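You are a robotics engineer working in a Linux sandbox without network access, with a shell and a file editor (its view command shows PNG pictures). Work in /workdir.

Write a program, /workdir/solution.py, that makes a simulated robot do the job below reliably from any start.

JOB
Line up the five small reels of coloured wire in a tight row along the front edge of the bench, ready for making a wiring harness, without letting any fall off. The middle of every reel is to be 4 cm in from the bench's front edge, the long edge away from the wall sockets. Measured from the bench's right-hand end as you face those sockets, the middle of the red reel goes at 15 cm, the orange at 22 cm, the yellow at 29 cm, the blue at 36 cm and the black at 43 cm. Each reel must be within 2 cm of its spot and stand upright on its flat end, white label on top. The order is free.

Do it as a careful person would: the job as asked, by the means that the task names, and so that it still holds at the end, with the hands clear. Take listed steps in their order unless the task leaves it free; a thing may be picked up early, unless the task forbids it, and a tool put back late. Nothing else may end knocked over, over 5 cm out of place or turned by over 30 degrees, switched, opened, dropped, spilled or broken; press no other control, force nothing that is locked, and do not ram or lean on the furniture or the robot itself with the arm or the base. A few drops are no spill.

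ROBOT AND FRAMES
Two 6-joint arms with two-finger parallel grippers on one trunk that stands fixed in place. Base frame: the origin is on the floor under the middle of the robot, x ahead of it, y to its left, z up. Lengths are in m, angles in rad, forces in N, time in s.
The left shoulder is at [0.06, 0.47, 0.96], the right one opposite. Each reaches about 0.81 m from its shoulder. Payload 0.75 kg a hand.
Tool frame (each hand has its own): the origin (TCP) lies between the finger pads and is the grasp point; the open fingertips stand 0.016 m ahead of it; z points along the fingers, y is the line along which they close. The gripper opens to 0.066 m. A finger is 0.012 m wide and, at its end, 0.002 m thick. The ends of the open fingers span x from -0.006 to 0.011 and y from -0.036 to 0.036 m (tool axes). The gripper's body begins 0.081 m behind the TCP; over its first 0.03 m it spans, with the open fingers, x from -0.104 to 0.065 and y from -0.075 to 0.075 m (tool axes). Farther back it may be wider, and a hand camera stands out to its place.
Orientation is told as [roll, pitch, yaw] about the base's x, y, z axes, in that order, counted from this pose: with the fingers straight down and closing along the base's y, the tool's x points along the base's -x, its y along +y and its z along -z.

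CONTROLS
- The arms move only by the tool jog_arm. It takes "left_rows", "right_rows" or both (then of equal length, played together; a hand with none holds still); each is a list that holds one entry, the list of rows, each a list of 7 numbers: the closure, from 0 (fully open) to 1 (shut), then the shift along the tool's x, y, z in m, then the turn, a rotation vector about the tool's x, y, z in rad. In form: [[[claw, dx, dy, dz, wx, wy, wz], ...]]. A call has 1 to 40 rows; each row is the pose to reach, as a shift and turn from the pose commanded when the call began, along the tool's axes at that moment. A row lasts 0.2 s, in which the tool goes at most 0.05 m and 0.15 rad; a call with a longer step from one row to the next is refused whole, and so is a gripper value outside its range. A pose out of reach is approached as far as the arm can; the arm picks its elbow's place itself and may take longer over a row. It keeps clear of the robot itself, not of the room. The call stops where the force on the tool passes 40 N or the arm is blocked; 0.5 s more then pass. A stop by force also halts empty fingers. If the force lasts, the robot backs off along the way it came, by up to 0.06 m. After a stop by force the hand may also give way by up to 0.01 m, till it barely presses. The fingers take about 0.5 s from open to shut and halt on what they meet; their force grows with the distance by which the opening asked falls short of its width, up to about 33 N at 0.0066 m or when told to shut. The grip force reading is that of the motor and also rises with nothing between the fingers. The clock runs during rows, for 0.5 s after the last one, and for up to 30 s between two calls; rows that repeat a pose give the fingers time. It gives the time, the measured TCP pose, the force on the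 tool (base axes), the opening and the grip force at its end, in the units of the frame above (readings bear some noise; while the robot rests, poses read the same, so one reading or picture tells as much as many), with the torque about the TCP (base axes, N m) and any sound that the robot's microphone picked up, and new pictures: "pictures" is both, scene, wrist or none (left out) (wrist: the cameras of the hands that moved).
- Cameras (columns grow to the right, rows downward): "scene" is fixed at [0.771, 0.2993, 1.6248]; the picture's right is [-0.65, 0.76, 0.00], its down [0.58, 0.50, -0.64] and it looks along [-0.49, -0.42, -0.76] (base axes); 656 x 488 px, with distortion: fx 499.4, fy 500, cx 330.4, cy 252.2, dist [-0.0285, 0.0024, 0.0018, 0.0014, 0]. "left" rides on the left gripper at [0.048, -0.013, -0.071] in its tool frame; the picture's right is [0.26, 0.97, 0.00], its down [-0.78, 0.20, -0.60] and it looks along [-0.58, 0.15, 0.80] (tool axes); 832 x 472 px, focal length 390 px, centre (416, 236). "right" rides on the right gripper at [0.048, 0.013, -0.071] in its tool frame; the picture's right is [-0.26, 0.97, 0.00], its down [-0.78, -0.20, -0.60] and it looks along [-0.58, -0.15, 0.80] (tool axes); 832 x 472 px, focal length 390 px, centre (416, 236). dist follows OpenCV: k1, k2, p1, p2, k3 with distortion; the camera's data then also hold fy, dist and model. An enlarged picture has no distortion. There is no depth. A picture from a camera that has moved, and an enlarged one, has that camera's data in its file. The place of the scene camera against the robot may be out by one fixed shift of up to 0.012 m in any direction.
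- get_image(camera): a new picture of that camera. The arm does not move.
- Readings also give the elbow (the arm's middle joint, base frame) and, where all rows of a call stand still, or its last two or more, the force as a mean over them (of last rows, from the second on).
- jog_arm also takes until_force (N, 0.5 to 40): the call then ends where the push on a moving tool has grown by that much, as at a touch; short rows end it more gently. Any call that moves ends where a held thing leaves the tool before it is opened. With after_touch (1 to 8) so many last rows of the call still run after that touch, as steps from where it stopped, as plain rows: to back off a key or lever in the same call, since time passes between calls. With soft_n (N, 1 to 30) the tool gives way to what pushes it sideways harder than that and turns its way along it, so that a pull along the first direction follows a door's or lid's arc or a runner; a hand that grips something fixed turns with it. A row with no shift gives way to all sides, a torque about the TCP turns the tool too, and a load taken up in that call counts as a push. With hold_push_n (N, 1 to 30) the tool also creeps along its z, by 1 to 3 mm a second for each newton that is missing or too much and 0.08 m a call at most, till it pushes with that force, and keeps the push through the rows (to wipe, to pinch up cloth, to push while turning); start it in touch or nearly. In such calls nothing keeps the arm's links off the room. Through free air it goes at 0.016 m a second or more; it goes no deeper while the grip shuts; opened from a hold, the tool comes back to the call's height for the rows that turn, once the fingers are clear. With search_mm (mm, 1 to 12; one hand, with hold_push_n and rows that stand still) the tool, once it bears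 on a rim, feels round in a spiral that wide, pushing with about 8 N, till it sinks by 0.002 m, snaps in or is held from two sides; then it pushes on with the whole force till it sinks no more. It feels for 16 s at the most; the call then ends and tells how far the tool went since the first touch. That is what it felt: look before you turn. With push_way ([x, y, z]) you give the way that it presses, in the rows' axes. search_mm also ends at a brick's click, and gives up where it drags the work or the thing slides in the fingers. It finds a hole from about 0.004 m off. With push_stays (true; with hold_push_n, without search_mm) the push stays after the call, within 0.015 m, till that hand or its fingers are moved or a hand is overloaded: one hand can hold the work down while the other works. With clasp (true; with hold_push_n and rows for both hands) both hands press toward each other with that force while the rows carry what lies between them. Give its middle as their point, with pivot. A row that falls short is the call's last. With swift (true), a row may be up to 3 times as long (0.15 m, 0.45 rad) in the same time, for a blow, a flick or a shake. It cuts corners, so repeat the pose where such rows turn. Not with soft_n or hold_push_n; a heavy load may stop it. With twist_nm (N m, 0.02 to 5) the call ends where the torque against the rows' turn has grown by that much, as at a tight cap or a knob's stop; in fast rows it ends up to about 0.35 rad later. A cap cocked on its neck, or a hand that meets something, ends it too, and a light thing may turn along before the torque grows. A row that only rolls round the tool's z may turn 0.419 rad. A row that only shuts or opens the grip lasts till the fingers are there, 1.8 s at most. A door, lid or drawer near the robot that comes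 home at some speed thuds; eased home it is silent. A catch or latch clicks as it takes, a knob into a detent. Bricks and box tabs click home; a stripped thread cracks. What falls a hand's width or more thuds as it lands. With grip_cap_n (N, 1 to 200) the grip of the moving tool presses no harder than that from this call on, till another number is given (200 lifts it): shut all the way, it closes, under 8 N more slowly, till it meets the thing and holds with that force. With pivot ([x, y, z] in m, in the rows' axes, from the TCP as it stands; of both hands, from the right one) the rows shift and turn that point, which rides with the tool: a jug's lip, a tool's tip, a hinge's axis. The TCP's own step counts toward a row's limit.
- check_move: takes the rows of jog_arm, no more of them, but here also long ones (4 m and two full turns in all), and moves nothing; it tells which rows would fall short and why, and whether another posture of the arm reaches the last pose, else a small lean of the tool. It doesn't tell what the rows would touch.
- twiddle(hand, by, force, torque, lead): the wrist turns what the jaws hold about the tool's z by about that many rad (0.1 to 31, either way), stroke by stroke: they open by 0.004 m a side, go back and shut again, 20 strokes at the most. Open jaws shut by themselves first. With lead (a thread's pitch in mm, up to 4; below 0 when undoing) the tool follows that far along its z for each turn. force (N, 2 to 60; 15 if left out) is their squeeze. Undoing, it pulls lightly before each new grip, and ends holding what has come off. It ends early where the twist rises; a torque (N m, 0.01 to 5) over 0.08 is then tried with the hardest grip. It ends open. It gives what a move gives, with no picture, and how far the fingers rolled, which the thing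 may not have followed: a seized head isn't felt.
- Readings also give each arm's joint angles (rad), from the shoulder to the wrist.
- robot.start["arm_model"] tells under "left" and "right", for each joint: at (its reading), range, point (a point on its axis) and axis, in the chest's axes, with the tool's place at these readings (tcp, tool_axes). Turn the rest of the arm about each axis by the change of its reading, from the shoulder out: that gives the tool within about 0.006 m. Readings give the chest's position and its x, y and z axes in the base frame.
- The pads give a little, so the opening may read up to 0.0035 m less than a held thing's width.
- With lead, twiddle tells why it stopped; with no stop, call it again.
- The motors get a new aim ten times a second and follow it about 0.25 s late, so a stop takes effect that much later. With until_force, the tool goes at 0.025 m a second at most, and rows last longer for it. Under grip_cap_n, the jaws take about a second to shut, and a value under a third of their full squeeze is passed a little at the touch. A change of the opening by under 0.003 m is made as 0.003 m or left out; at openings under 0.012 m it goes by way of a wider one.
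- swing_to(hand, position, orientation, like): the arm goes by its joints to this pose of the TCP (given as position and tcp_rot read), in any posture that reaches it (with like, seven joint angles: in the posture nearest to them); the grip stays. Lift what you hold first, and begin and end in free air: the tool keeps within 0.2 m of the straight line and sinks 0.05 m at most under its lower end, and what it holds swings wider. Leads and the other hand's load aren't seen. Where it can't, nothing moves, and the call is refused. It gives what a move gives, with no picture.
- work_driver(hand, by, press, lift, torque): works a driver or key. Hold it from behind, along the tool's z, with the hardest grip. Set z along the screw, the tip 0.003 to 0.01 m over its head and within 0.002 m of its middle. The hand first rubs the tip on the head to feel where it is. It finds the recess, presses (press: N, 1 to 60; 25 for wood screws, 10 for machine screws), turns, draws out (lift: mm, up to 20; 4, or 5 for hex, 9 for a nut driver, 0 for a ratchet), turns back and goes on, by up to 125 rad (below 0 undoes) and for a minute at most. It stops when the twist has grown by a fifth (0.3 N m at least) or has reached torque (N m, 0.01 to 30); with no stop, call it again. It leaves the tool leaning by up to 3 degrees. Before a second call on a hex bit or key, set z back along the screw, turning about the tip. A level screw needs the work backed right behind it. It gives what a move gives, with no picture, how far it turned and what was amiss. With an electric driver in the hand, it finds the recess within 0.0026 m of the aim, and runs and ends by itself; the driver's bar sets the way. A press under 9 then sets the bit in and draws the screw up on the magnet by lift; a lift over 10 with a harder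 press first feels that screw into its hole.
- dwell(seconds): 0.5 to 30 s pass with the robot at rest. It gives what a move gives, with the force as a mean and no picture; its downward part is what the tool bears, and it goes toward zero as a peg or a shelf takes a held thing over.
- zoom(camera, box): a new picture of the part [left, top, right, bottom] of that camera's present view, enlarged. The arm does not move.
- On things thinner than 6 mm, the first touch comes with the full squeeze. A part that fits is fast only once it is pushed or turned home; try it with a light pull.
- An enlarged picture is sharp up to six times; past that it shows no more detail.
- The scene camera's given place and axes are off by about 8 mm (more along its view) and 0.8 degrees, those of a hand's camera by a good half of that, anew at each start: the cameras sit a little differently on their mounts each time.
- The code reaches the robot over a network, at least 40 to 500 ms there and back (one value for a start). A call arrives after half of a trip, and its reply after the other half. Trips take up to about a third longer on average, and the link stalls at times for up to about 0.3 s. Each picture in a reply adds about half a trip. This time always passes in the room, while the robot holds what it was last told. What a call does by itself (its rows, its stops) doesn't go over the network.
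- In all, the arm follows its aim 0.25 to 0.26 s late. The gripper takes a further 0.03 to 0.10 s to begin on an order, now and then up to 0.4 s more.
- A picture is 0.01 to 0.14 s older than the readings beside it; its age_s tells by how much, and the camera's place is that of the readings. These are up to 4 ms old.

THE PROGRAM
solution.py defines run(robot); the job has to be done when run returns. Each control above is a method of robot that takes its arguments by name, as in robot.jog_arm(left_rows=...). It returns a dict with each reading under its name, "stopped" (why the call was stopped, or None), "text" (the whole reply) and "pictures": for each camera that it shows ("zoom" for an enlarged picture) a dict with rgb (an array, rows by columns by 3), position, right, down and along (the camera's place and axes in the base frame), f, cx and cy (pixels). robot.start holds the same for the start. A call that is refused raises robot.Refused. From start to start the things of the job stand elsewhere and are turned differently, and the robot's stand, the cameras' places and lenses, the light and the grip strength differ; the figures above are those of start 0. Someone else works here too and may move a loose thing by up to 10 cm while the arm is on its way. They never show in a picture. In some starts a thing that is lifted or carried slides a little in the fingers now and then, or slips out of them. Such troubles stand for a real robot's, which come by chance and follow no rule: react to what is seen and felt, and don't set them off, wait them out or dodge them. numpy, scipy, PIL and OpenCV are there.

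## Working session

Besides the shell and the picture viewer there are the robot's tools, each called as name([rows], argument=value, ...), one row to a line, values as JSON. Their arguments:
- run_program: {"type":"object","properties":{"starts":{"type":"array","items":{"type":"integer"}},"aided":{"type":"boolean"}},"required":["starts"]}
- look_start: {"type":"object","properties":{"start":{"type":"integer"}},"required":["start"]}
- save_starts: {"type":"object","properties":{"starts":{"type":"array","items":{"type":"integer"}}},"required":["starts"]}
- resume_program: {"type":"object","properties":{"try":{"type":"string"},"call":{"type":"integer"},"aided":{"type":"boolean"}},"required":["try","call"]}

Start 0 reads:
time: 0.0
left_position: [0.3213, 0.1492, 1.0273]
left_tcp_rot: [0.009, 0.007, 0.0]
left_force: [0.5, 0.2, 0.4]
left_wrist_torque: [0.0, 0.05, 0.02]
left_grip_width: 0.0661
left_gripper_force: 0.0
left_joint angles: [0.888, 0.194, 0.0, 1.429, 0.0, 1.529, 0.887]
left_elbow: [0.1329, 0.3801, 1.2429]
right_position: [0.3109, -0.7344, 1.0594]
right_tcp_rot: [0.028, 0.028, -0.002]
right_force: [0.1, 0.5, 0.7]
right_wrist_torque: [0.03, 0.02, 0.04]
right_grip_width: 0.0661
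right_gripper_force: 0.0
right_joint angles: [-0.812, 0.044, 0.0, 1.522, -0.002, 1.616, -0.81]
right_elbow: [0.1102, -0.522, 1.257]
chest position: [-0.0001, 0.0, 0.9599]
chest axes: [[1.0, 0.0, 0.0], [0.0, 1.0, 0.0], [0.0, 0.0, 1.0]]
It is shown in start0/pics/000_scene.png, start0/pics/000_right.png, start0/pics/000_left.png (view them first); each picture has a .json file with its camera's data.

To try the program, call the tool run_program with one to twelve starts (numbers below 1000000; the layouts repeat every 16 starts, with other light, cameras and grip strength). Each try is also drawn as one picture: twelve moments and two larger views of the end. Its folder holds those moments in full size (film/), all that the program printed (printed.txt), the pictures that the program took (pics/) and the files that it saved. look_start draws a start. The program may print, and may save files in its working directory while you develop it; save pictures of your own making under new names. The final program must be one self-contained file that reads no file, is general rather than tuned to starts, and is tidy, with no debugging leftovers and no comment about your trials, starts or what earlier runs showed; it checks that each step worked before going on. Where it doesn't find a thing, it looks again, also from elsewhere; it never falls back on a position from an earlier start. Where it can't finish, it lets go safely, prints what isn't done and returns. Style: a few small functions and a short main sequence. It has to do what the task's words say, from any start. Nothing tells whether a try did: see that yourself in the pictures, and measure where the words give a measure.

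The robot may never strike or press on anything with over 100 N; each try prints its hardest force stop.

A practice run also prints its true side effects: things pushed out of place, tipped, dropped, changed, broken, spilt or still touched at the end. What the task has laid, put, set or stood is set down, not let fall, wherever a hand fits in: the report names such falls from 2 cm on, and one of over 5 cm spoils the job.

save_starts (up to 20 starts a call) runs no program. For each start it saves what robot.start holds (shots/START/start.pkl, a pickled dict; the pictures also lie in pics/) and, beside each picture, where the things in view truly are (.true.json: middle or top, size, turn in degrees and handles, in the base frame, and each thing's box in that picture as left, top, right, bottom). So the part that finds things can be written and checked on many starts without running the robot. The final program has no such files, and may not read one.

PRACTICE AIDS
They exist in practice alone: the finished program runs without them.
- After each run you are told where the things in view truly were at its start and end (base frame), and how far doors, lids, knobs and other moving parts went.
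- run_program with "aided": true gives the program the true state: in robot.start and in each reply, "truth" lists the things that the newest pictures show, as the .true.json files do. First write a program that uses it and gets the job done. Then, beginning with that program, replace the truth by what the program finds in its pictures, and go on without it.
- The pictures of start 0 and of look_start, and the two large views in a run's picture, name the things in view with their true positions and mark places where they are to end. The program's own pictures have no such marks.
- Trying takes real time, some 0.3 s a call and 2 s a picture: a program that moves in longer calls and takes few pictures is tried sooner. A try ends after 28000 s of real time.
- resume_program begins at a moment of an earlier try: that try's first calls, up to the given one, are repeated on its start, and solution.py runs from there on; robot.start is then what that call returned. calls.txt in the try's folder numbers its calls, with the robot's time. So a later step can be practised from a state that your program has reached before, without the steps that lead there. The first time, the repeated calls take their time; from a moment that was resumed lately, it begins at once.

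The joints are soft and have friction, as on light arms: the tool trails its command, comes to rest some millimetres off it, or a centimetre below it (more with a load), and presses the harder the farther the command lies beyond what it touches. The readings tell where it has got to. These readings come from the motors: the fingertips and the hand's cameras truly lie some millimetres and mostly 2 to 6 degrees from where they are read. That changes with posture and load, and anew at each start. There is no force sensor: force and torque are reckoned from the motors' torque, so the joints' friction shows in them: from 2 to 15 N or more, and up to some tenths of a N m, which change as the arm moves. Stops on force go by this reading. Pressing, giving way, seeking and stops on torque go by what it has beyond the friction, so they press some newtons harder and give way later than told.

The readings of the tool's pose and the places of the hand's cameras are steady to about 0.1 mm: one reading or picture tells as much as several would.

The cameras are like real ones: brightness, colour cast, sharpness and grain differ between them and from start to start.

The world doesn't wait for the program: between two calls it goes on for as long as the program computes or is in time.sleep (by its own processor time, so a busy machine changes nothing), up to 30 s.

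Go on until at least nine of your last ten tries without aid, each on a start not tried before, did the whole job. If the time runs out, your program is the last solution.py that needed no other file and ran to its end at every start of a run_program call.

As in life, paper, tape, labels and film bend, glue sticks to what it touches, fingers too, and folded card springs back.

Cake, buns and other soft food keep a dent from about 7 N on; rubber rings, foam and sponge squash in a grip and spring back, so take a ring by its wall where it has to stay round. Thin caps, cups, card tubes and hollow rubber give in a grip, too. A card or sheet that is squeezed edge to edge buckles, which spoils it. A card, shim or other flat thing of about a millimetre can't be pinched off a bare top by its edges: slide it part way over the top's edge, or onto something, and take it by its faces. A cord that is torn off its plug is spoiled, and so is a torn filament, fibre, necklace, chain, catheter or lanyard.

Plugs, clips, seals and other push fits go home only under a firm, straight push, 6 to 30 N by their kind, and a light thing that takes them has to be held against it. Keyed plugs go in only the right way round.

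```bash
cd /workdir; ls -laR . | head -50; cat start0/pics/*.json; nproc; python3 -V
```

```text
.:
total 16
drwxr-xr-x  4 agent agent 4096 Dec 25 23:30 .
drwxr-xr-x 22 root  root  4096 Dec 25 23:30 ..
drwxr-xr-x  2 agent agent 4096 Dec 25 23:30 pics
drwxr-xr-x  3 agent agent 4096 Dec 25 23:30 start0

./pics:
total 8
drwxr-xr-x 2 agent agent 4096 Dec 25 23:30 .
drwxr-xr-x 4 agent agent 4096 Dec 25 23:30 ..

./start0:
total 12
drwxr-xr-x 3 agent agent 4096 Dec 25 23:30 .
drwxr-xr-x 4 agent agent 4096 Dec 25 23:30 ..
drwxr-xr-x 2 agent agent 4096 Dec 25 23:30 pics

./start0/pics:
total 1420
drwxr-xr-x 2 agent agent   4096 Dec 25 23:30 .
drwxr-xr-x 3 agent agent   4096 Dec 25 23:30 ..
-rw-r--r-- 1 agent agent    197 Jan  1  1970 000_left.json
-rw-r--r-- 1 agent agent 582931 Jan  1  1970 000_left.png
-rw-r--r-- 1 agent agent    199 Jan  1  1970 000_right.json
-rw-r--r-- 1 agent agent 447514 Jan  1  1970 000_right.png
-rw-r--r-- 1 agent agent    275 Jan  1  1970 000_scene.json
-rw-r--r-- 1 agent agent 394862 Jan  1  1970 000_scene.png
{"position": [0.2735, 0.1356, 1.099], "right": [-0.2564, 0.9665, 0.0101], "down": [0.7784, 0.2004, 0.5948], "along": [0.5729, 0.1603, -0.8038], "f": 389.5, "cx": 416.0, "cy": 236.0, "age_s": 0.032}{"position": [0.2661, -0.7233, 1.1323], "right": [0.257, 0.9663, 0.0191], "down": [0.7912, -0.2217, 0.5699], "along": [0.5549, -0.1314, -0.8215], "f": 389.5, "cx": 416.0, "cy": 236.0, "age_s": 0.044}{"position": [0.771, 0.2993, 1.6248], "right": [-0.6535, 0.7569, 0.0], "down": [0.5785, 0.4994, -0.6449], "along": [-0.4881, -0.4214, -0.7643], "f": 499.4, "cx": 330.4, "cy": 252.2, "fy": 500.0, "dist": [-0.0285, 0.0024, 0.0018, 0.0014, 0], "model": "radial", "age_s": 0.044}2
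Python 3.13.15
```

View /workdir/start0/pics/000_scene.png

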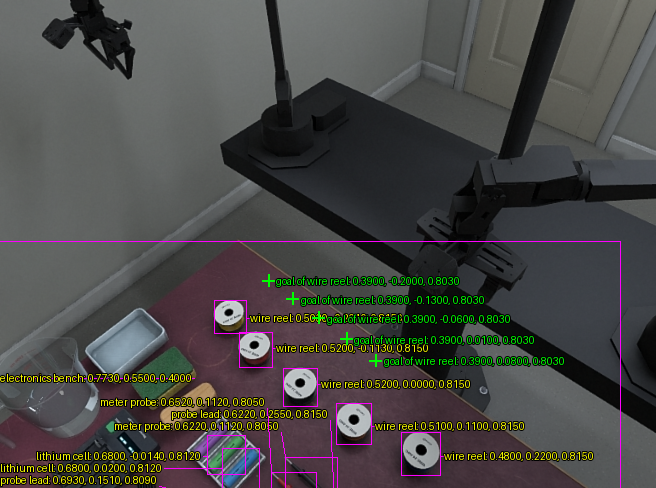

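View /workdir/start0/pics/000_right.png

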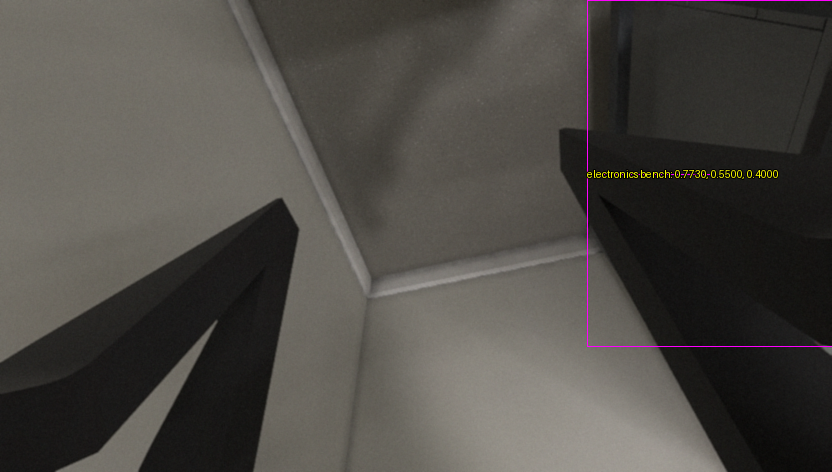

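View /workdir/start0/pics/000_left.png

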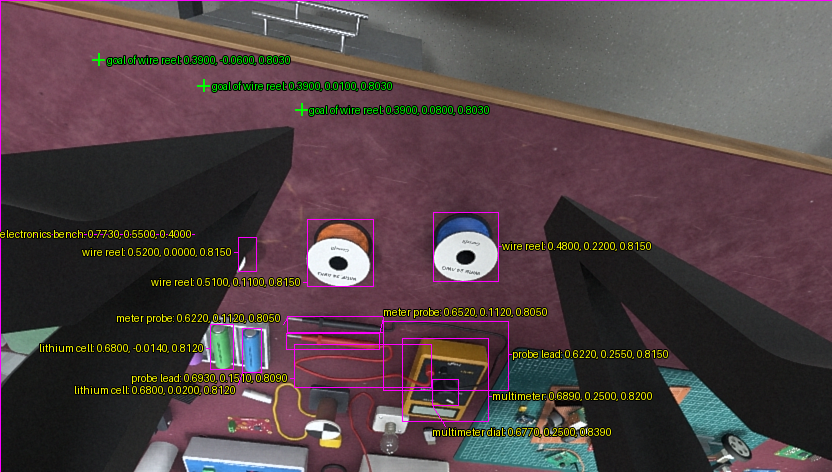

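save_starts(starts=[0,1,2,3,4,5,6,7,8,9,10,11,12,13,14,15])

```text
shots/0: start.pkl, pics/000_scene.true.json, pics/000_right.true.json, pics/000_left.true.json
shots/1: start.pkl, pics/000_scene.true.json, pics/000_right.true.json, pics/000_left.true.json
shots/2: start.pkl, pics/000_scene.true.json, pics/000_right.true.json, pics/000_left.true.json
shots/3: start.pkl, pics/000_scene.true.json, pics/000_right.true.json, pics/000_left.true.json
shots/4: start.pkl, pics/000_scene.true.json, pics/000_right.true.json, pics/000_left.true.json
shots/5: start.pkl, pics/000_scene.true.json, pics/000_right.true.json, pics/000_left.true.json
shots/6: start.pkl, pics/000_scene.true.json, pics/000_right.true.json, pics/000_left.true.json
shots/7: start.pkl, pics/000_scene.true.json, pics/000_right.true.json, pics/000_left.true.json
shots/8: start.pkl, pics/000_scene.true.json, pics/000_right.true.json, pics/000_left.true.json
shots/9: start.pkl, pics/000_scene.true.json, pics/000_right.true.json, pics/000_left.true.json
shots/10: start.pkl, pics/000_scene.true.json, pics/000_right.true.json, pics/000_left.true.json
shots/11: start.pkl, pics/000_scene.true.json, pics/000_right.true.json, pics/000_left.true.json
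shots/12: start.pkl, pics/000_scene.true.json, pics/000_right.true.json, pics/000_left.true.json
shots/13: start.pkl, pics/000_scene.true.json, pics/000_right.true.json, pics/000_left.true.json
shots/14: start.pkl, pics/000_scene.true.json, pics/000_right.true.json, pics/000_left.true.json
shots/15: start.pkl, pics/000_scene.true.json, pics/000_right.true.json, pics/000_left.true.json
```

```bash
cd /workdir; ls shots/0 shots/0/pics; cat shots/0/pics/000_scene.true.json; echo; python3 -c "
import pickle
s=pickle.load(open('shots/0/start.pkl','rb'))
for k,v in s.items():
    if k=='pictures':
        for c,p in v.items(): print(c,{a:(b if a!='rgb' else b.shape) for a,b in p.items()})
    else: print(k,repr(v))
"
python3 -c "
from PIL import Image
for c in ['scene','left','right']:
  ims=[Image.open(f'shots/{i}/pics/000_{c}.png') for i in range(16)]
  print([im.size for im in ims])
  w,h=(492,366) if c=='scene' else (500,284)
  M=Image.new('RGB',(w*4,h*4))
  for i,im in enumerate(ims): M.paste(im.resize((w,h)),(w*(i%4),h*(i//4)))
  M.save(f'/tmp/m_{c}.png')
"
```

```text
shots/0:
pics
start.pkl

shots/0/pics:
000_left.json
000_left.png
000_left.true.json
000_right.json
000_right.png
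000_right.true.json
000_scene.json
000_scene.png
000_scene.true.json
{"time_s": 0.0, "things": [{"name": "wire reel", "centre": [0.52, -0.113, 0.815], "size": [0.056, 0.056, 0.03], "yaw": -74.0, "tilt": 0, "foot_top_z": [0.8, 0.83], "box": [239, 332, 272, 367]}, {"name": "electronics bench", "centre": [0.773, 0.55, 0.4], "size": [1.8, 0.846, 0.8], "yaw": -90.0, "tilt": 0, "foot_top_z": [0.0, 0.8], "box": [-13, 241, 620, 510]}, {"name": "wire reel", "centre": [0.51, 0.11, 0.815], "size": [0.056, 0.056, 0.03], "yaw": -90.0, "tilt": 0, "foot_top_z": [0.8, 0.83], "box": [336, 403, 371, 444]}, {"name": "wire reel", "centre": [0.503, -0.201, 0.815], "size": [0.056, 0.056, 0.03], "yaw": -21.0, "tilt": 0, "foot_top_z": [0.8, 0.83], "box": [214, 300, 246, 333]}, {"name": "wire reel", "centre": [0.48, 0.22, 0.815], "size": [0.056, 0.056, 0.03], "yaw": -90.0, "tilt": 0, "foot_top_z": [0.8, 0.83], "box": [401, 432, 440, 475]}, {"name": "wire reel", "centre": [0.52, 0.0, 0.815], "size": [0.056, 0.056, 0.03], "yaw": -90.0, "tilt": 0, "foot_top_z": [0.8, 0.83], "box": [283, 368, 317, 406]}, {"name": "meter probe", "centre": [0.622, 0.112, 0.805], "size": [0.107, 0.013, 0.011], "yaw": -90.0, "tilt": 1, "foot_top_z": [0.798, 0.812], "box": [285, 457, 337, 505]}, {"name": "probe lead", "centre": [0.622, 0.255, 0.815], "corners": [[0.642, 0.309, 0.805], [0.613, 0.31, 0.802], [0.611, 0.176, 0.802], [0.622, 0.165, 0.806]], "top_z": 0.855, "box": [334, 503, 359, 511]}, {"name": "meter probe", "centre": [0.652, 0.112, 0.805], "size": [0.107, 0.013, 0.011], "yaw": -90.0, "tilt": 1, "foot_top_z": [0.798, 0.812], "box": [271, 472, 316, 511]}, {"name": "multimeter dial", "centre": [0.677, 0.25, 0.839], "handles": [[0.677, 0.25, 0.84]], "moves": "turns", "axis": [0.0, 0.0, -1.0], "pivot": [0.677, 0.25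, 0.831], "now": 0.0, "shut_open": [0.0, 120.0]}, {"name": "probe lead", "centre": [0.693, 0.151, 0.809], "corners": [[0.731, 0.1, 0.801], [0.643, 0.224, 0.841], [0.642, 0.224, 0.848], [0.71, 0.068, 0.802]], "top_z": 0.853, "box": [246, 505, 274, 511]}, {"name": "multimeter", "centre": [0.689, 0.25, 0.82], "size": [0.078, 0.128, 0.04], "yaw": -90.0, "tilt": 0, "foot_top_z": [0.8, 0.84]}, {"name": "lithium cell", "centre": [0.68, 0.02, 0.812], "size": [0.018, 0.065, 0.018], "yaw": -90.0, "tilt": 9, "foot_top_z": [0.802, 0.823], "box": [222, 448, 259, 488]}, {"name": "lithium cell", "centre": [0.68, -0.014, 0.812], "size": [0.018, 0.065, 0.018], "yaw": -90.0, "tilt": 9, "foot_top_z": [0.802, 0.823], "box": [207, 435, 245, 474]}]}
stopped None
text 'time: 0.0\nleft_position: [0.3213, 0.1492, 1.0273]\nleft_tcp_rot: [0.009, 0.007, 0.0]\nleft_force: [0.5, 0.2, 0.4]\nleft_wrist_torque: [0.0, 0.05, 0.02]\nleft_grip_width: 0.0661\nleft_gripper_force: 0.0\nleft_joint angles: [0.888, 0.194, 0.0, 1.429, 0.0, 1.529, 0.887]\nleft_elbow: [0.1329, 0.3801, 1.2429]\nright_position: [0.3109, -0.7344, 1.0594]\nright_tcp_rot: [0.028, 0.028, -0.002]\nright_force: [0.1, 0.5, 0.7]\nright_wrist_torque: [0.03, 0.02, 0.04]\nright_grip_width: 0.0661\nright_gripper_force: 0.0\nright_joint angles: [-0.812, 0.044, 0.0, 1.522, -0.002, 1.616, -0.81]\nright_elbow: [0.1102, -0.522, 1.257]\nchest position: [-0.0001, 0.0, 0.9599]\nchest axes: [[1.0, 0.0, 0.0], [0.0, 1.0, 0.0], [0.0, 0.0, 1.0]]'
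time 0.0
left_position [0.3213, 0.1492, 1.0273]
left_tcp_rot [0.009, 0.007, 0.0]
left_force [0.5, 0.2, 0.4]
left_wrist_torque [0.0, 0.05, 0.02]
left_grip_width 0.0661
left_gripper_force 0.0
left_joint angles [0.888, 0.194, 0.0, 1.429, 0.0, 1.529, 0.887]
left_elbow [0.1329, 0.3801, 1.2429]
right_position [0.3109, -0.7344, 1.0594]
right_tcp_rot [0.028, 0.028, -0.002]
right_force [0.1, 0.5, 0.7]
right_wrist_torque [0.03, 0.02, 0.04]
right_grip_width 0.0661
right_gripper_force 0.0
right_joint angles [-0.812, 0.044, 0.0, 1.522, -0.002, 1.616, -0.81]
right_elbow [0.1102, -0.522, 1.257]
chest position [-0.0001, 0.0, 0.9599]
chest axes [[1.0, 0.0, 0.0], [0.0, 1.0, 0.0], [0.0, 0.0, 1.0]]
scene {'position': array([0.771 , 0.2993, 1.6248]), 'right': array([-0.6535,  0.7569,  0.    ]), 'down': array([ 0.5785,  0.4994, -0.6449]), 'along': array([-0.4881, -0.4214, -0.7643]), 'f': 499.4, 'cx': 330.4, 'cy': 252.2, 'fy': 500.0, 'dist': array([-0.0285,  0.0024,  0.0018,  0.0014,  0.    ]), 'model': 'radial', 'age_s': 0.044, 'rgb': (488, 656, 3)}
right {'position': array([ 0.2661, -0.7233,  1.1323]), 'right': array([0.257 , 0.9663, 0.0191]), 'down': array([ 0.7912, -0.2217,  0.5699]), 'along': array([ 0.5549, -0.1314, -0.8215]), 'f': 389.5, 'cx': 416.0, 'cy': 236.0, 'age_s': 0.044, 'rgb': (472, 832, 3)}
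left {'position': array([0.2735, 0.1356, 1.099 ]), 'right': array([-0.2564,  0.9665,  0.0101]), 'down': array([0.7784, 0.2004, 0.5948]), 'along': array([ 0.5729,  0.1603, -0.8038]), 'f': 389.5, 'cx': 416.0, 'cy': 236.0, 'age_s': 0.032, 'rgb': (472, 832, 3)}
arm_model {'left': {'at': [0.88767, 0.19443, 0.0, 1.42925, -0.00052, 1.52961, 0.88645], 'range': [[-3.05433, 3.05433], [-1.81514, 1.22173], [0.0, 0.0], [0.03491, 3.10669], [-3.05433, 3.05433], [-1.8326, 2.19911], [-3.05433, 3.05433]], 'point': [[0.06, 0.47, -0.0481], [0.06, 0.47, 0.0], [0.06, 0.47, 0.0], [0.1335, 0.3797, 0.2828], [0.2596, 0.2248, 0.2723], [0.3226, 0.1474, 0.267], [0.3219, 0.1484, 0.1622]], 'axis': [[0.0, 0.0, -1.0], [0.7756, 0.6313, 0.0], [0.0, 0.0, 0.0], [0.7756, 0.6313, 0.0], [-0.6304, 0.7745, 0.0529], [0.7756, 0.6312, 0.0006], [0.0069, -0.0094, 0.9999]], 'slides': [False, False, False, False, False, False, False], 'tcp': [0.3213, 0.1492, 0.0672], 'tool_axes': [[-1.0, 0.0003, 0.0061], [0.0004, 1.0, 0.0094], [-0.0061, 0.0094, -0.9999]]}, 'right': {'at': [-0.81105, 0.04311, 0.0, 1.52158, -0.00227, 1.6167, -0.81036], 'range': [[-3.05433, 3.05433], [-1.81514, 1.22173], [0.0, 0.0], [0.03491, 3.10669], [-3.05433, 3.05433], [-1.8326, 2.19911], [-3.05433, 3.05433]], 'point': [[0.06, -0.47, -0.048], [0.06, -0.47, 0.0], [0.06, -0.47, 0.0], [0.1099, -0.5225, 0.2972], [0.2476, -0.6675, 0.2984], [0.3165, -0.74, 0.299], [0.3135, -0.7371, 0.1944]], 'axis': [[0.0, 0.0, 1.0], [0.725, 0.6888, 0.0], [0.0, 0.0, 0.0], [0.725, 0.6888, 0.0], [0.6888, -0.7249, 0.0063], [0.725, 0.6888, -0.0022], [-0.0289, 0.0273, -0.9992]], 'slides': [False, False, False, False, False, False, False], 'tcp': [0.3108, -0.7345, 0.0994], 'tool_axes': [[-0.9996, 0.001, 0.0282], [0.0018, 0.9996, 0.0272], [-0.0281, 0.0273, -0.9992]]}}
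[(656, 488), (656, 488), (656, 488), (656, 488), (656, 488), (656, 488), (656, 488), (656, 488), (656, 488), (656, 488), (656, 488), (656, 488), (656, 488), (656, 488), (656, 488), (656, 488)]
[(832, 472), (832, 472), (832, 472), (832, 472), (832, 472), (832, 472), (832, 472), (832, 472), (832, 472), (832, 472), (832, 472), (832, 472), (832, 472), (832, 472), (832, 472), (832, 472)]
[(832, 472), (832, 472), (832, 472), (832, 472), (832, 472), (832, 472), (832, 472), (832, 472), (832, 472), (832, 472), (832, 472), (832, 472), (832, 472), (832, 472), (832, 472), (832, 472)]
```

View /tmp/m_scene.png

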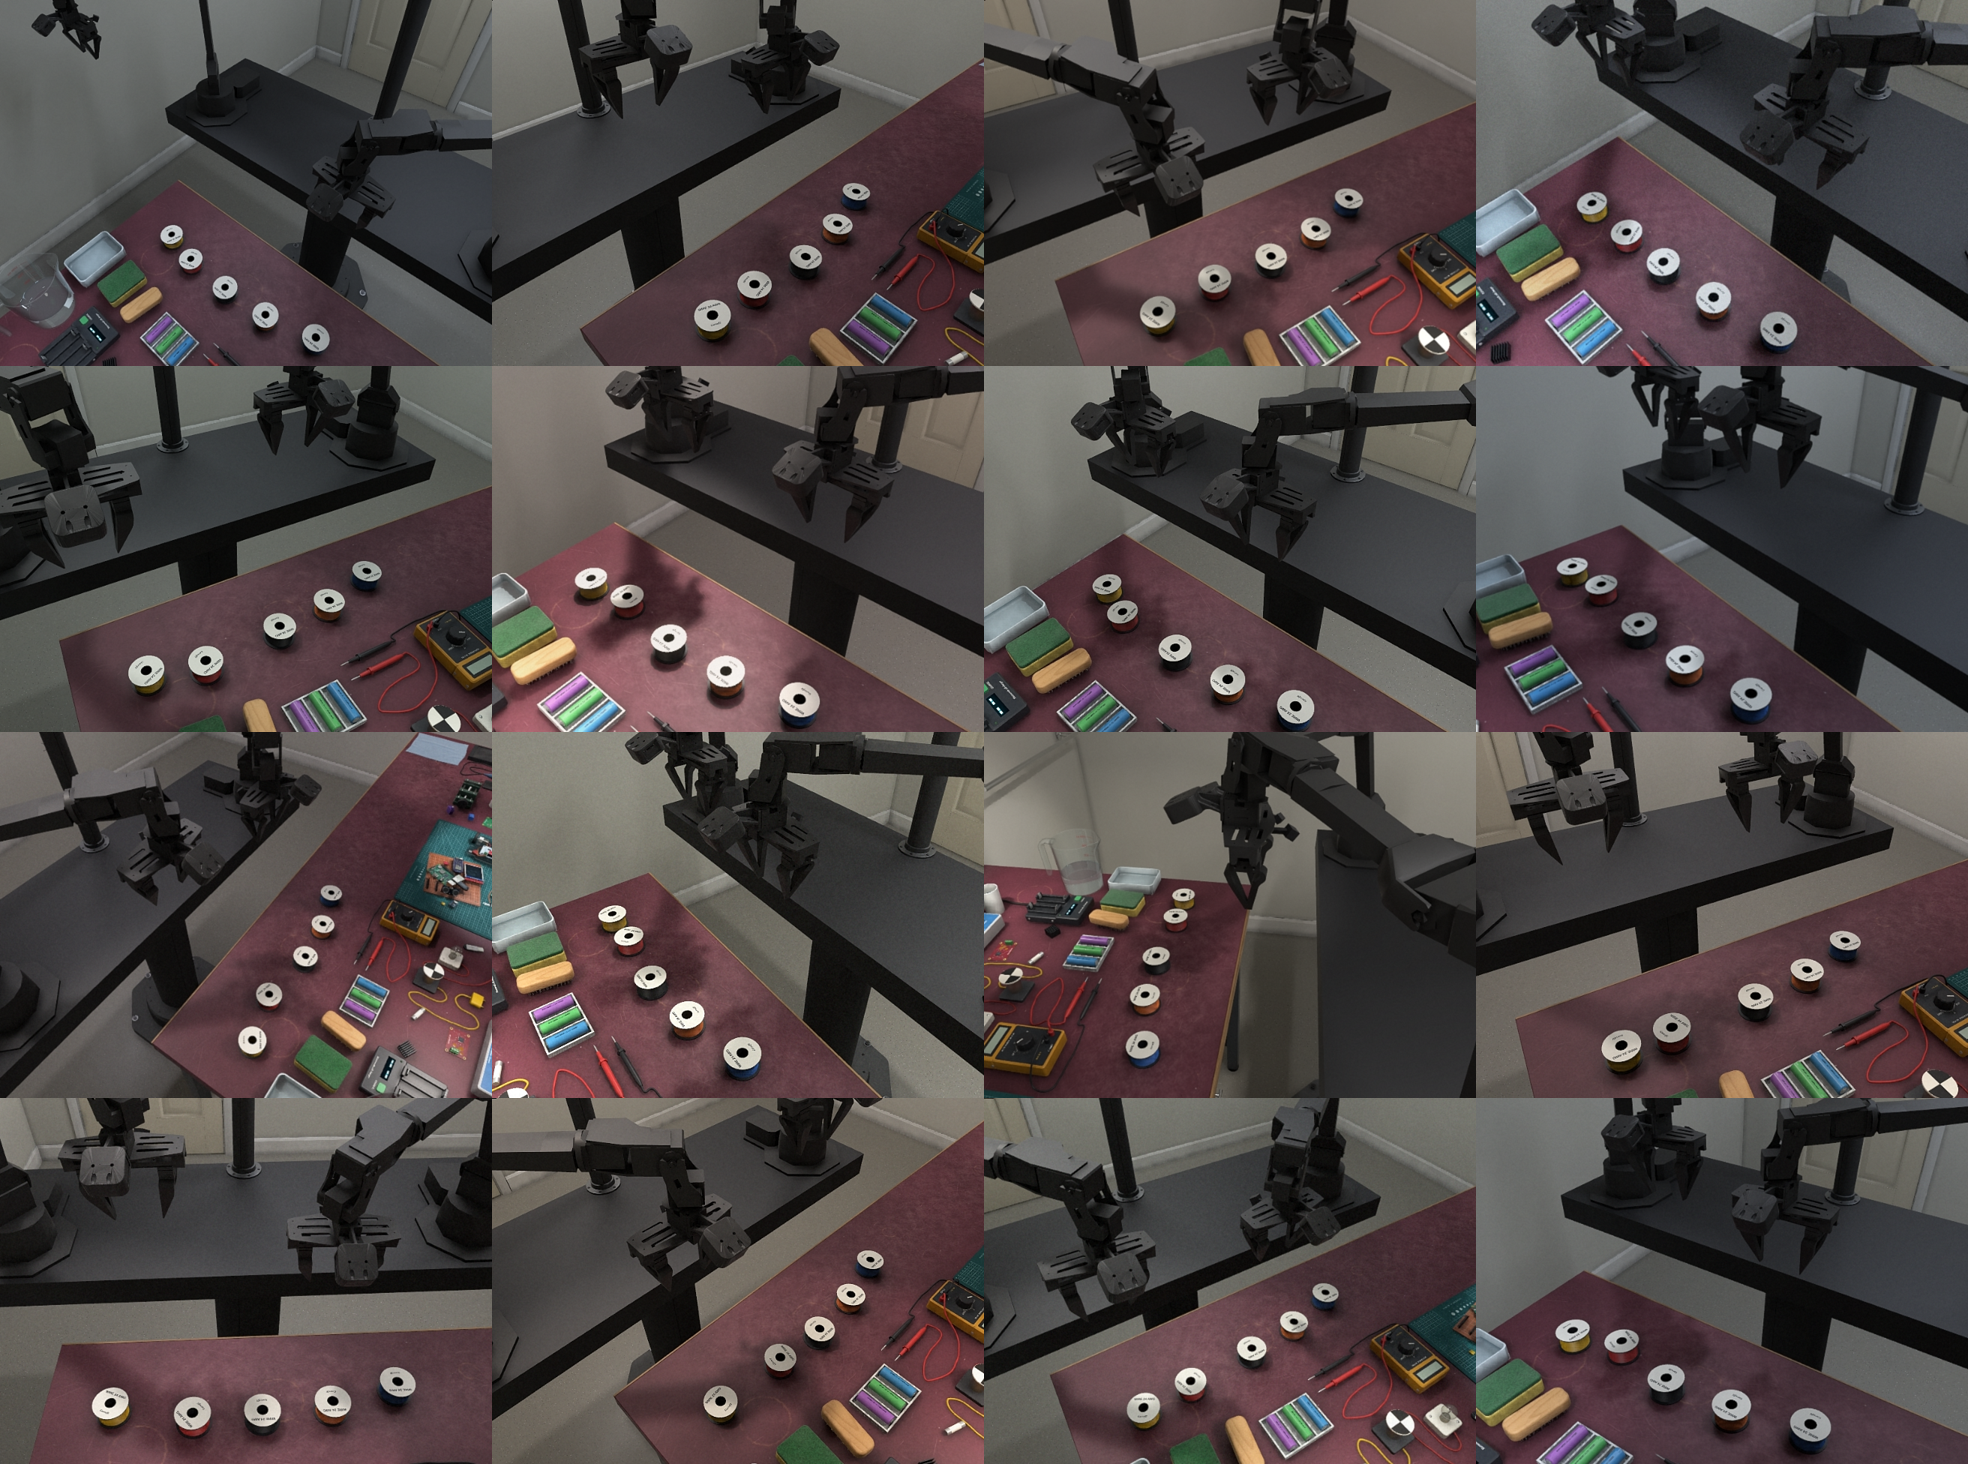

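View /tmp/m_left.png

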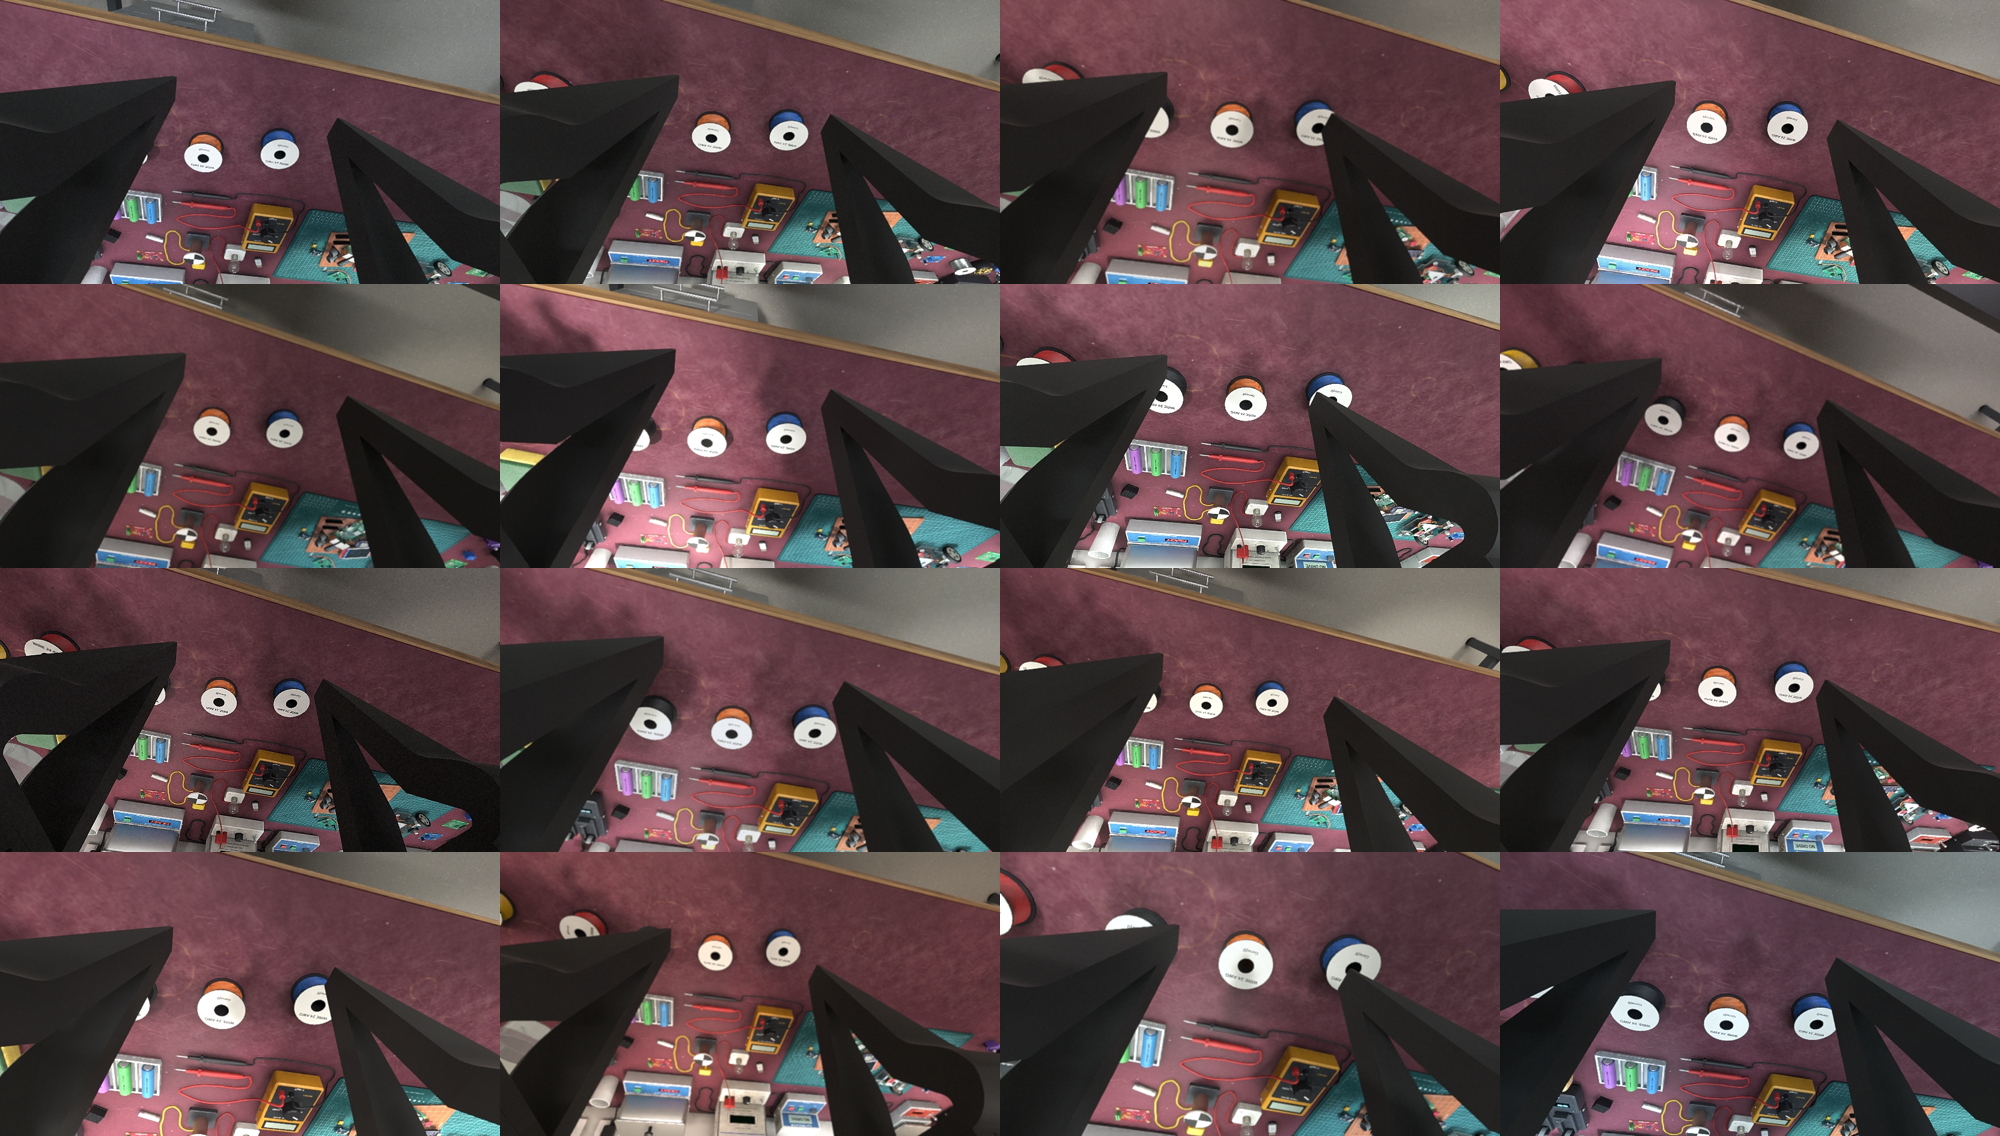

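```bash
cd /workdir; python3 -c "
import pickle,json
import numpy as np
for i in range(16):
    s=pickle.load(open(f'shots/{i}/start.pkl','rb'))
    t=json.load(open(f'shots/{i}/pics/000_scene.true.json'))['things']
    b=[x for x in t if 'bench' in x['name']][0]
    print(i,'bench',b['centre'],b['size'],b['yaw'],'L',s['left_position'],s['left_tcp_rot'],'R',s['right_position'],s['right_tcp_rot'],'chest',s['chest position'])
    print('    ',sorted([(x['centre'][1],x['centre'][0],x['centre'][2],x['size'][0],x['size'][2]) for x in t if 'reel' in x['name']]))
    p=s['pictures']
    print('    scene',p['scene']['position'],p['scene']['f'],' L f',p['left']['f'],'R f',p['right']['f'], s['left_grip_width'], s['arm_model']['left']['point'][1], s['arm_model']['right']['point'][1], list(p['left'].keys()))
"
python3 -c "
from PIL import Image
for c in ['right']:
  ims=[Image.open(f'/workdir/shots/{i}/pics/000_{c}.png') for i in range(16)]
"
```

```text
0 bench [0.773, 0.55, 0.4] [1.8, 0.846, 0.8] -90.0 L [0.3213, 0.1492, 1.0273] [0.009, 0.007, 0.0] R [0.3109, -0.7344, 1.0594] [0.028, 0.028, -0.002] chest [-0.0001, 0.0, 0.9599]
     [(-0.201, 0.503, 0.815, 0.056, 0.03), (-0.113, 0.52, 0.815, 0.056, 0.03), (0.0, 0.52, 0.815, 0.056, 0.03), (0.11, 0.51, 0.815, 0.056, 0.03), (0.22, 0.48, 0.815, 0.056, 0.03)]
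    scene [0.771  0.2993 1.6248] 499.4  L f 389.5 R f 389.5 0.0661 [0.06, 0.47, 0.0] [0.06, -0.47, 0.0] ['position', 'right', 'down', 'along', 'f', 'cx', 'cy', 'age_s', 'rgb']
1 bench [0.773, 0.55, 0.4] [1.8, 0.846, 0.8] -90.0 L [0.3314, 0.1249, 1.0249] [0.012, 0.009, -0.002] R [0.2618, -0.1247, 1.0768] [-0.01, 0.005, 0.0] chest [-0.0001, -0.0002, 0.9601]
     [(-0.197, 0.495, 0.815, 0.056, 0.03), (-0.108, 0.499, 0.815, 0.056, 0.03), (0.0, 0.52, 0.815, 0.056, 0.03), (0.11, 0.51, 0.815, 0.056, 0.03), (0.22, 0.48, 0.815, 0.056, 0.03)]
    scene [ 0.8056 -0.445   1.3784] 563.5  L f 389.5 R f 389.5 0.0659 [0.06, 0.47, 0.0] [0.06, -0.47, 0.0] ['position', 'right', 'down', 'along', 'f', 'cx', 'cy', 'age_s', 'rgb']
2 bench [0.723, 0.55, 0.4] [1.8, 0.846, 0.8] -90.0 L [0.3403, 0.0993, 1.0229] [0.011, 0.007, 0.0] R [0.385, -0.1623, 0.9807] [-0.009, 0.007, 0.0] chest [-0.0003, -0.0, 0.9601]
     [(-0.219, 0.469, 0.815, 0.056, 0.03), (-0.11, 0.46, 0.815, 0.056, 0.03), (0.0, 0.47, 0.815, 0.056, 0.03), (0.11, 0.46, 0.815, 0.056, 0.03), (0.22, 0.43, 0.815, 0.056, 0.03)]
    scene [ 0.8439 -0.2938  1.452 ] 563.3  L f 389.5 R f 389.5 0.0661 [0.06, 0.47, 0.0] [0.06, -0.47, 0.0] ['position', 'right', 'down', 'along', 'f', 'cx', 'cy', 'age_s', 'rgb']
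3 bench [0.723, 0.55, 0.4] [1.8, 0.846, 0.8] -90.0 L [0.3211, 0.1499, 1.0388] [0.01, 0.007, -0.002] R [0.3549, -0.2216, 1.0561] [-0.007, 0.009, 0.0] chest [-0.0002, 0.0, 0.9601]
     [(-0.199, 0.475, 0.815, 0.056, 0.03), (-0.096, 0.473, 0.815, 0.056, 0.03), (0.0, 0.47, 0.815, 0.056, 0.03), (0.11, 0.46, 0.815, 0.056, 0.03), (0.22, 0.43, 0.815, 0.056, 0.03)]
    scene [0.7219 0.3872 1.4967] 618.8  L f 389.5 R f 389.5 0.066 [0.06, 0.47, 0.0] [0.06, -0.47, 0.0] ['position', 'right', 'down', 'along', 'f', 'cx', 'cy', 'age_s', 'rgb']
4 bench [0.723, 0.5, 0.4] [1.8, 0.846, 0.8] -90.0 L [0.2807, 0.0737, 1.053] [0.012, 0.005, -0.002] R [0.4188, -0.3089, 1.0663] [-0.005, 0.011, 0.002] chest [-0.0001, 0.0, 0.9601]
     [(-0.282, 0.452, 0.815, 0.056, 0.03), (-0.191, 0.477, 0.815, 0.056, 0.03), (-0.05, 0.47, 0.815, 0.056, 0.03), (0.06, 0.46, 0.815, 0.056, 0.03), (0.17, 0.43, 0.815, 0.056, 0.03)]
    scene [ 0.8707 -0.3197  1.4377] 584.1  L f 389.5 R f 389.5 0.0661 [0.06, 0.47, 0.0] [0.06, -0.47, 0.0] ['position', 'right', 'down', 'along', 'f', 'cx', 'cy', 'age_s', 'rgb']
5 bench [0.773, 0.55, 0.4] [1.8, 0.846, 0.8] -90.0 L [0.3232, 0.1458, 1.0081] [0.007, 0.007, -0.002] R [0.3153, -0.162, 1.0379] [-0.009, 0.005, 0.002] chest [-0.0002, -0.0001, 0.9601]
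     [(-0.208, 0.513, 0.815, 0.056, 0.03), (-0.123, 0.501, 0.815, 0.056, 0.03), (0.0, 0.52, 0.815, 0.056, 0.03), (0.11, 0.51, 0.815, 0.056, 0.03), (0.22, 0.48, 0.815, 0.056, 0.03)]
    scene [0.8393 0.4041 1.4062] 648.5  L f 389.5 R f 389.5 0.0661 [0.06, 0.47, 0.0] [0.06, -0.47, 0.0] ['position', 'right', 'down', 'along', 'f', 'cx', 'cy', 'age_s', 'rgb']
6 bench [0.723, 0.6, 0.4] [1.8, 0.846, 0.8] -90.0 L [0.329, 0.1309, 1.0108] [0.009, 0.007, -0.002] R [0.321, -0.1492, 1.0461] [-0.01, 0.007, 0.002] chest [0.0001, -0.0, 0.9599]
     [(-0.165, 0.448, 0.815, 0.056, 0.03), (-0.084, 0.475, 0.815, 0.056, 0.03), (0.05, 0.47, 0.815, 0.056, 0.03), (0.16, 0.46, 0.815, 0.056, 0.03), (0.27, 0.43, 0.815, 0.056, 0.03)]
    scene [0.7665 0.4344 1.4419] 601.5  L f 389.5 R f 389.5 0.066 [0.06, 0.47, 0.0] [0.06, -0.47, 0.0] ['position', 'right', 'down', 'along', 'f', 'cx', 'cy', 'age_s', 'rgb']
7 bench [0.723, 0.5, 0.4] [1.8, 0.846, 0.8] -90.0 L [0.2889, 0.0302, 1.0632] [0.014, 0.007, -0.002] R [0.3017, -0.1855, 1.0874] [-0.007, 0.009, 0.002] chest [-0.0001, 0.0001, 0.9601]
     [(-0.272, 0.479, 0.815, 0.056, 0.03), (-0.185, 0.465, 0.815, 0.056, 0.03), (-0.05, 0.47, 0.815, 0.056, 0.03), (0.06, 0.46, 0.815, 0.056, 0.03), (0.17, 0.43, 0.815, 0.056, 0.03)]
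    scene [0.7434 0.4937 1.3449] 648.5  L f 389.5 R f 389.5 0.0659 [0.06, 0.47, 0.0] [0.06, -0.47, 0.0] ['position', 'right', 'down', 'along', 'f', 'cx', 'cy', 'age_s', 'rgb']
8 bench [0.773, 0.55, 0.4] [1.8, 0.846, 0.8] -90.0 L [0.333, 0.1215, 1.0413] [0.011, 0.009, 0.0] R [0.3103, -0.1716, 1.0817] [-0.008, 0.004, 0.002] chest [0.0001, 0.0002, 0.96]
     [(-0.237, 0.528, 0.815, 0.056, 0.03), (-0.132, 0.502, 0.815, 0.056, 0.03), (0.0, 0.52, 0.815, 0.056, 0.03), (0.11, 0.51, 0.815, 0.056, 0.03), (0.22, 0.48, 0.815, 0.056, 0.03)]
    scene [ 0.6713 -0.4752  1.5324] 489.8  L f 389.5 R f 389.5 0.066 [0.06, 0.47, 0.0] [0.06, -0.47, 0.0] ['position', 'right', 'down', 'along', 'f', 'cx', 'cy', 'age_s', 'rgb']
9 bench [0.773, 0.55, 0.4] [1.8, 0.846, 0.8] -90.0 L [0.3383, 0.1027, 1.0133] [0.011, 0.009, -0.002] R [0.3297, -0.1299, 1.0582] [-0.007, 0.009, 0.002] chest [0.0, 0.0001, 0.96]
     [(-0.209, 0.502, 0.815, 0.056, 0.03), (-0.124, 0.504, 0.815, 0.056, 0.03), (0.0, 0.52, 0.815, 0.056, 0.03), (0.11, 0.51, 0.815, 0.056, 0.03), (0.22, 0.48, 0.815, 0.056, 0.03)]
    scene [0.7046 0.5303 1.3969] 602.9  L f 389.5 R f 389.5 0.066 [0.06, 0.47, 0.0] [0.06, -0.47, 0.0] ['position', 'right', 'down', 'along', 'f', 'cx', 'cy', 'age_s', 'rgb']
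10 bench [0.773, 0.6, 0.4] [1.8, 0.846, 0.8] -90.0 L [0.311, 0.1702, 1.101] [0.01, 0.007, -0.002] R [0.3396, -0.0987, 1.0126] [-0.01, 0.007, 0.002] chest [0.0001, 0.0001, 0.96]
     [(-0.182, 0.516, 0.815, 0.056, 0.03), (-0.093, 0.514, 0.815, 0.056, 0.03), (0.05, 0.52, 0.815, 0.056, 0.03), (0.16, 0.51, 0.815, 0.056, 0.03), (0.27, 0.48, 0.815, 0.056, 0.03)]
    scene [0.2611 0.6764 1.4225] 574.4  L f 389.5 R f 389.5 0.066 [0.06, 0.47, 0.0] [0.06, -0.47, 0.0] ['position', 'right', 'down', 'along', 'f', 'cx', 'cy', 'age_s', 'rgb']
11 bench [0.773, 0.5, 0.4] [1.8, 0.846, 0.8] -90.0 L [0.3458, 0.0774, 1.0392] [0.012, 0.009, -0.002] R [0.3463, -0.2349, 1.0569] [-0.009, 0.007, 0.0] chest [-0.0001, 0.0001, 0.96]
     [(-0.27, 0.51, 0.815, 0.056, 0.03), (-0.193, 0.514, 0.815, 0.056, 0.03), (-0.05, 0.52, 0.815, 0.056, 0.03), (0.06, 0.51, 0.815, 0.056, 0.03), (0.17, 0.48, 0.815, 0.056, 0.03)]
    scene [ 0.9525 -0.3349  1.357 ] 609.5  L f 389.5 R f 389.5 0.066 [0.06, 0.47, 0.0] [0.06, -0.47, 0.0] ['position', 'right', 'down', 'along', 'f', 'cx', 'cy', 'age_s', 'rgb']
12 bench [0.723, 0.55, 0.4] [1.8, 0.846, 0.8] -90.0 L [0.337, 0.1064, 0.9808] [0.007, 0.007, -0.002] R [0.314, -0.1653, 1.0935] [-0.005, 0.005, 0.0] chest [-0.0001, -0.0001, 0.96]
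     [(-0.235, 0.447, 0.815, 0.056, 0.03), (-0.107, 0.47, 0.815, 0.056, 0.03), (0.0, 0.47, 0.815, 0.056, 0.03), (0.11, 0.46, 0.815, 0.056, 0.03), (0.22, 0.43, 0.815, 0.056, 0.03)]
    scene [ 0.869  -0.0328  1.4972] 648.5  L f 389.5 R f 389.5 0.0661 [0.06, 0.47, 0.0] [0.06, -0.47, 0.0] ['position', 'right', 'down', 'along', 'f', 'cx', 'cy', 'age_s', 'rgb']
13 bench [0.723, 0.6, 0.4] [1.8, 0.846, 0.8] -90.0 L [0.3074, 0.1762, 1.1005] [0.009, 0.007, -0.001] R [0.3293, -0.1303, 1.0098] [-0.009, 0.007, 0.0] chest [0.0001, -0.0001, 0.9599]
     [(-0.18, 0.45, 0.815, 0.056, 0.03), (-0.048, 0.461, 0.815, 0.056, 0.03), (0.05, 0.47, 0.815, 0.056, 0.03), (0.16, 0.46, 0.815, 0.056, 0.03), (0.27, 0.43, 0.815, 0.056, 0.03)]
    scene [ 0.7078 -0.3675  1.4784] 556.6  L f 389.5 R f 389.5 0.0661 [0.06, 0.47, 0.0] [0.06, -0.47, 0.0] ['position', 'right', 'down', 'along', 'f', 'cx', 'cy', 'age_s', 'rgb']
14 bench [0.673, 0.55, 0.4] [1.8, 0.846, 0.8] -90.0 L [0.3432, 0.0875, 0.9802] [0.01, 0.007, 0.0] R [0.3538, -0.2222, 1.0214] [-0.005, 0.009, 0.002] chest [0.0001, -0.0001, 0.96]
     [(-0.227, 0.427, 0.815, 0.056, 0.03), (-0.134, 0.423, 0.815, 0.056, 0.03), (0.0, 0.42, 0.815, 0.056, 0.03), (0.11, 0.41, 0.815, 0.056, 0.03), (0.22, 0.38, 0.815, 0.056, 0.03)]
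    scene [ 0.8045 -0.2873  1.4614] 550.3  L f 389.5 R f 389.5 0.0661 [0.06, 0.47, 0.0] [0.06, -0.47, 0.0] ['position', 'right', 'down', 'along', 'f', 'cx', 'cy', 'age_s', 'rgb']
15 bench [0.773, 0.55, 0.4] [1.8, 0.846, 0.8] -90.0 L [0.3425, 0.0899, 0.98] [0.012, 0.009, 0.0] R [0.3179, -0.1561, 1.0248] [-0.011, 0.009, 0.002] chest [-0.0002, -0.0001, 0.9601]
     [(-0.199, 0.521, 0.815, 0.056, 0.03), (-0.112, 0.495, 0.815, 0.056, 0.03), (0.0, 0.52, 0.815, 0.056, 0.03), (0.11, 0.51, 0.815, 0.056, 0.03), (0.22, 0.48, 0.815, 0.056, 0.03)]
    scene [0.9128 0.3457 1.3753] 648.5  L f 389.5 R f 389.5 0.066 [0.06, 0.47, 0.0] [0.06, -0.47, 0.0] ['position', 'right', 'down', 'along', 'f', 'cx', 'cy', 'age_s', 'rgb']
```

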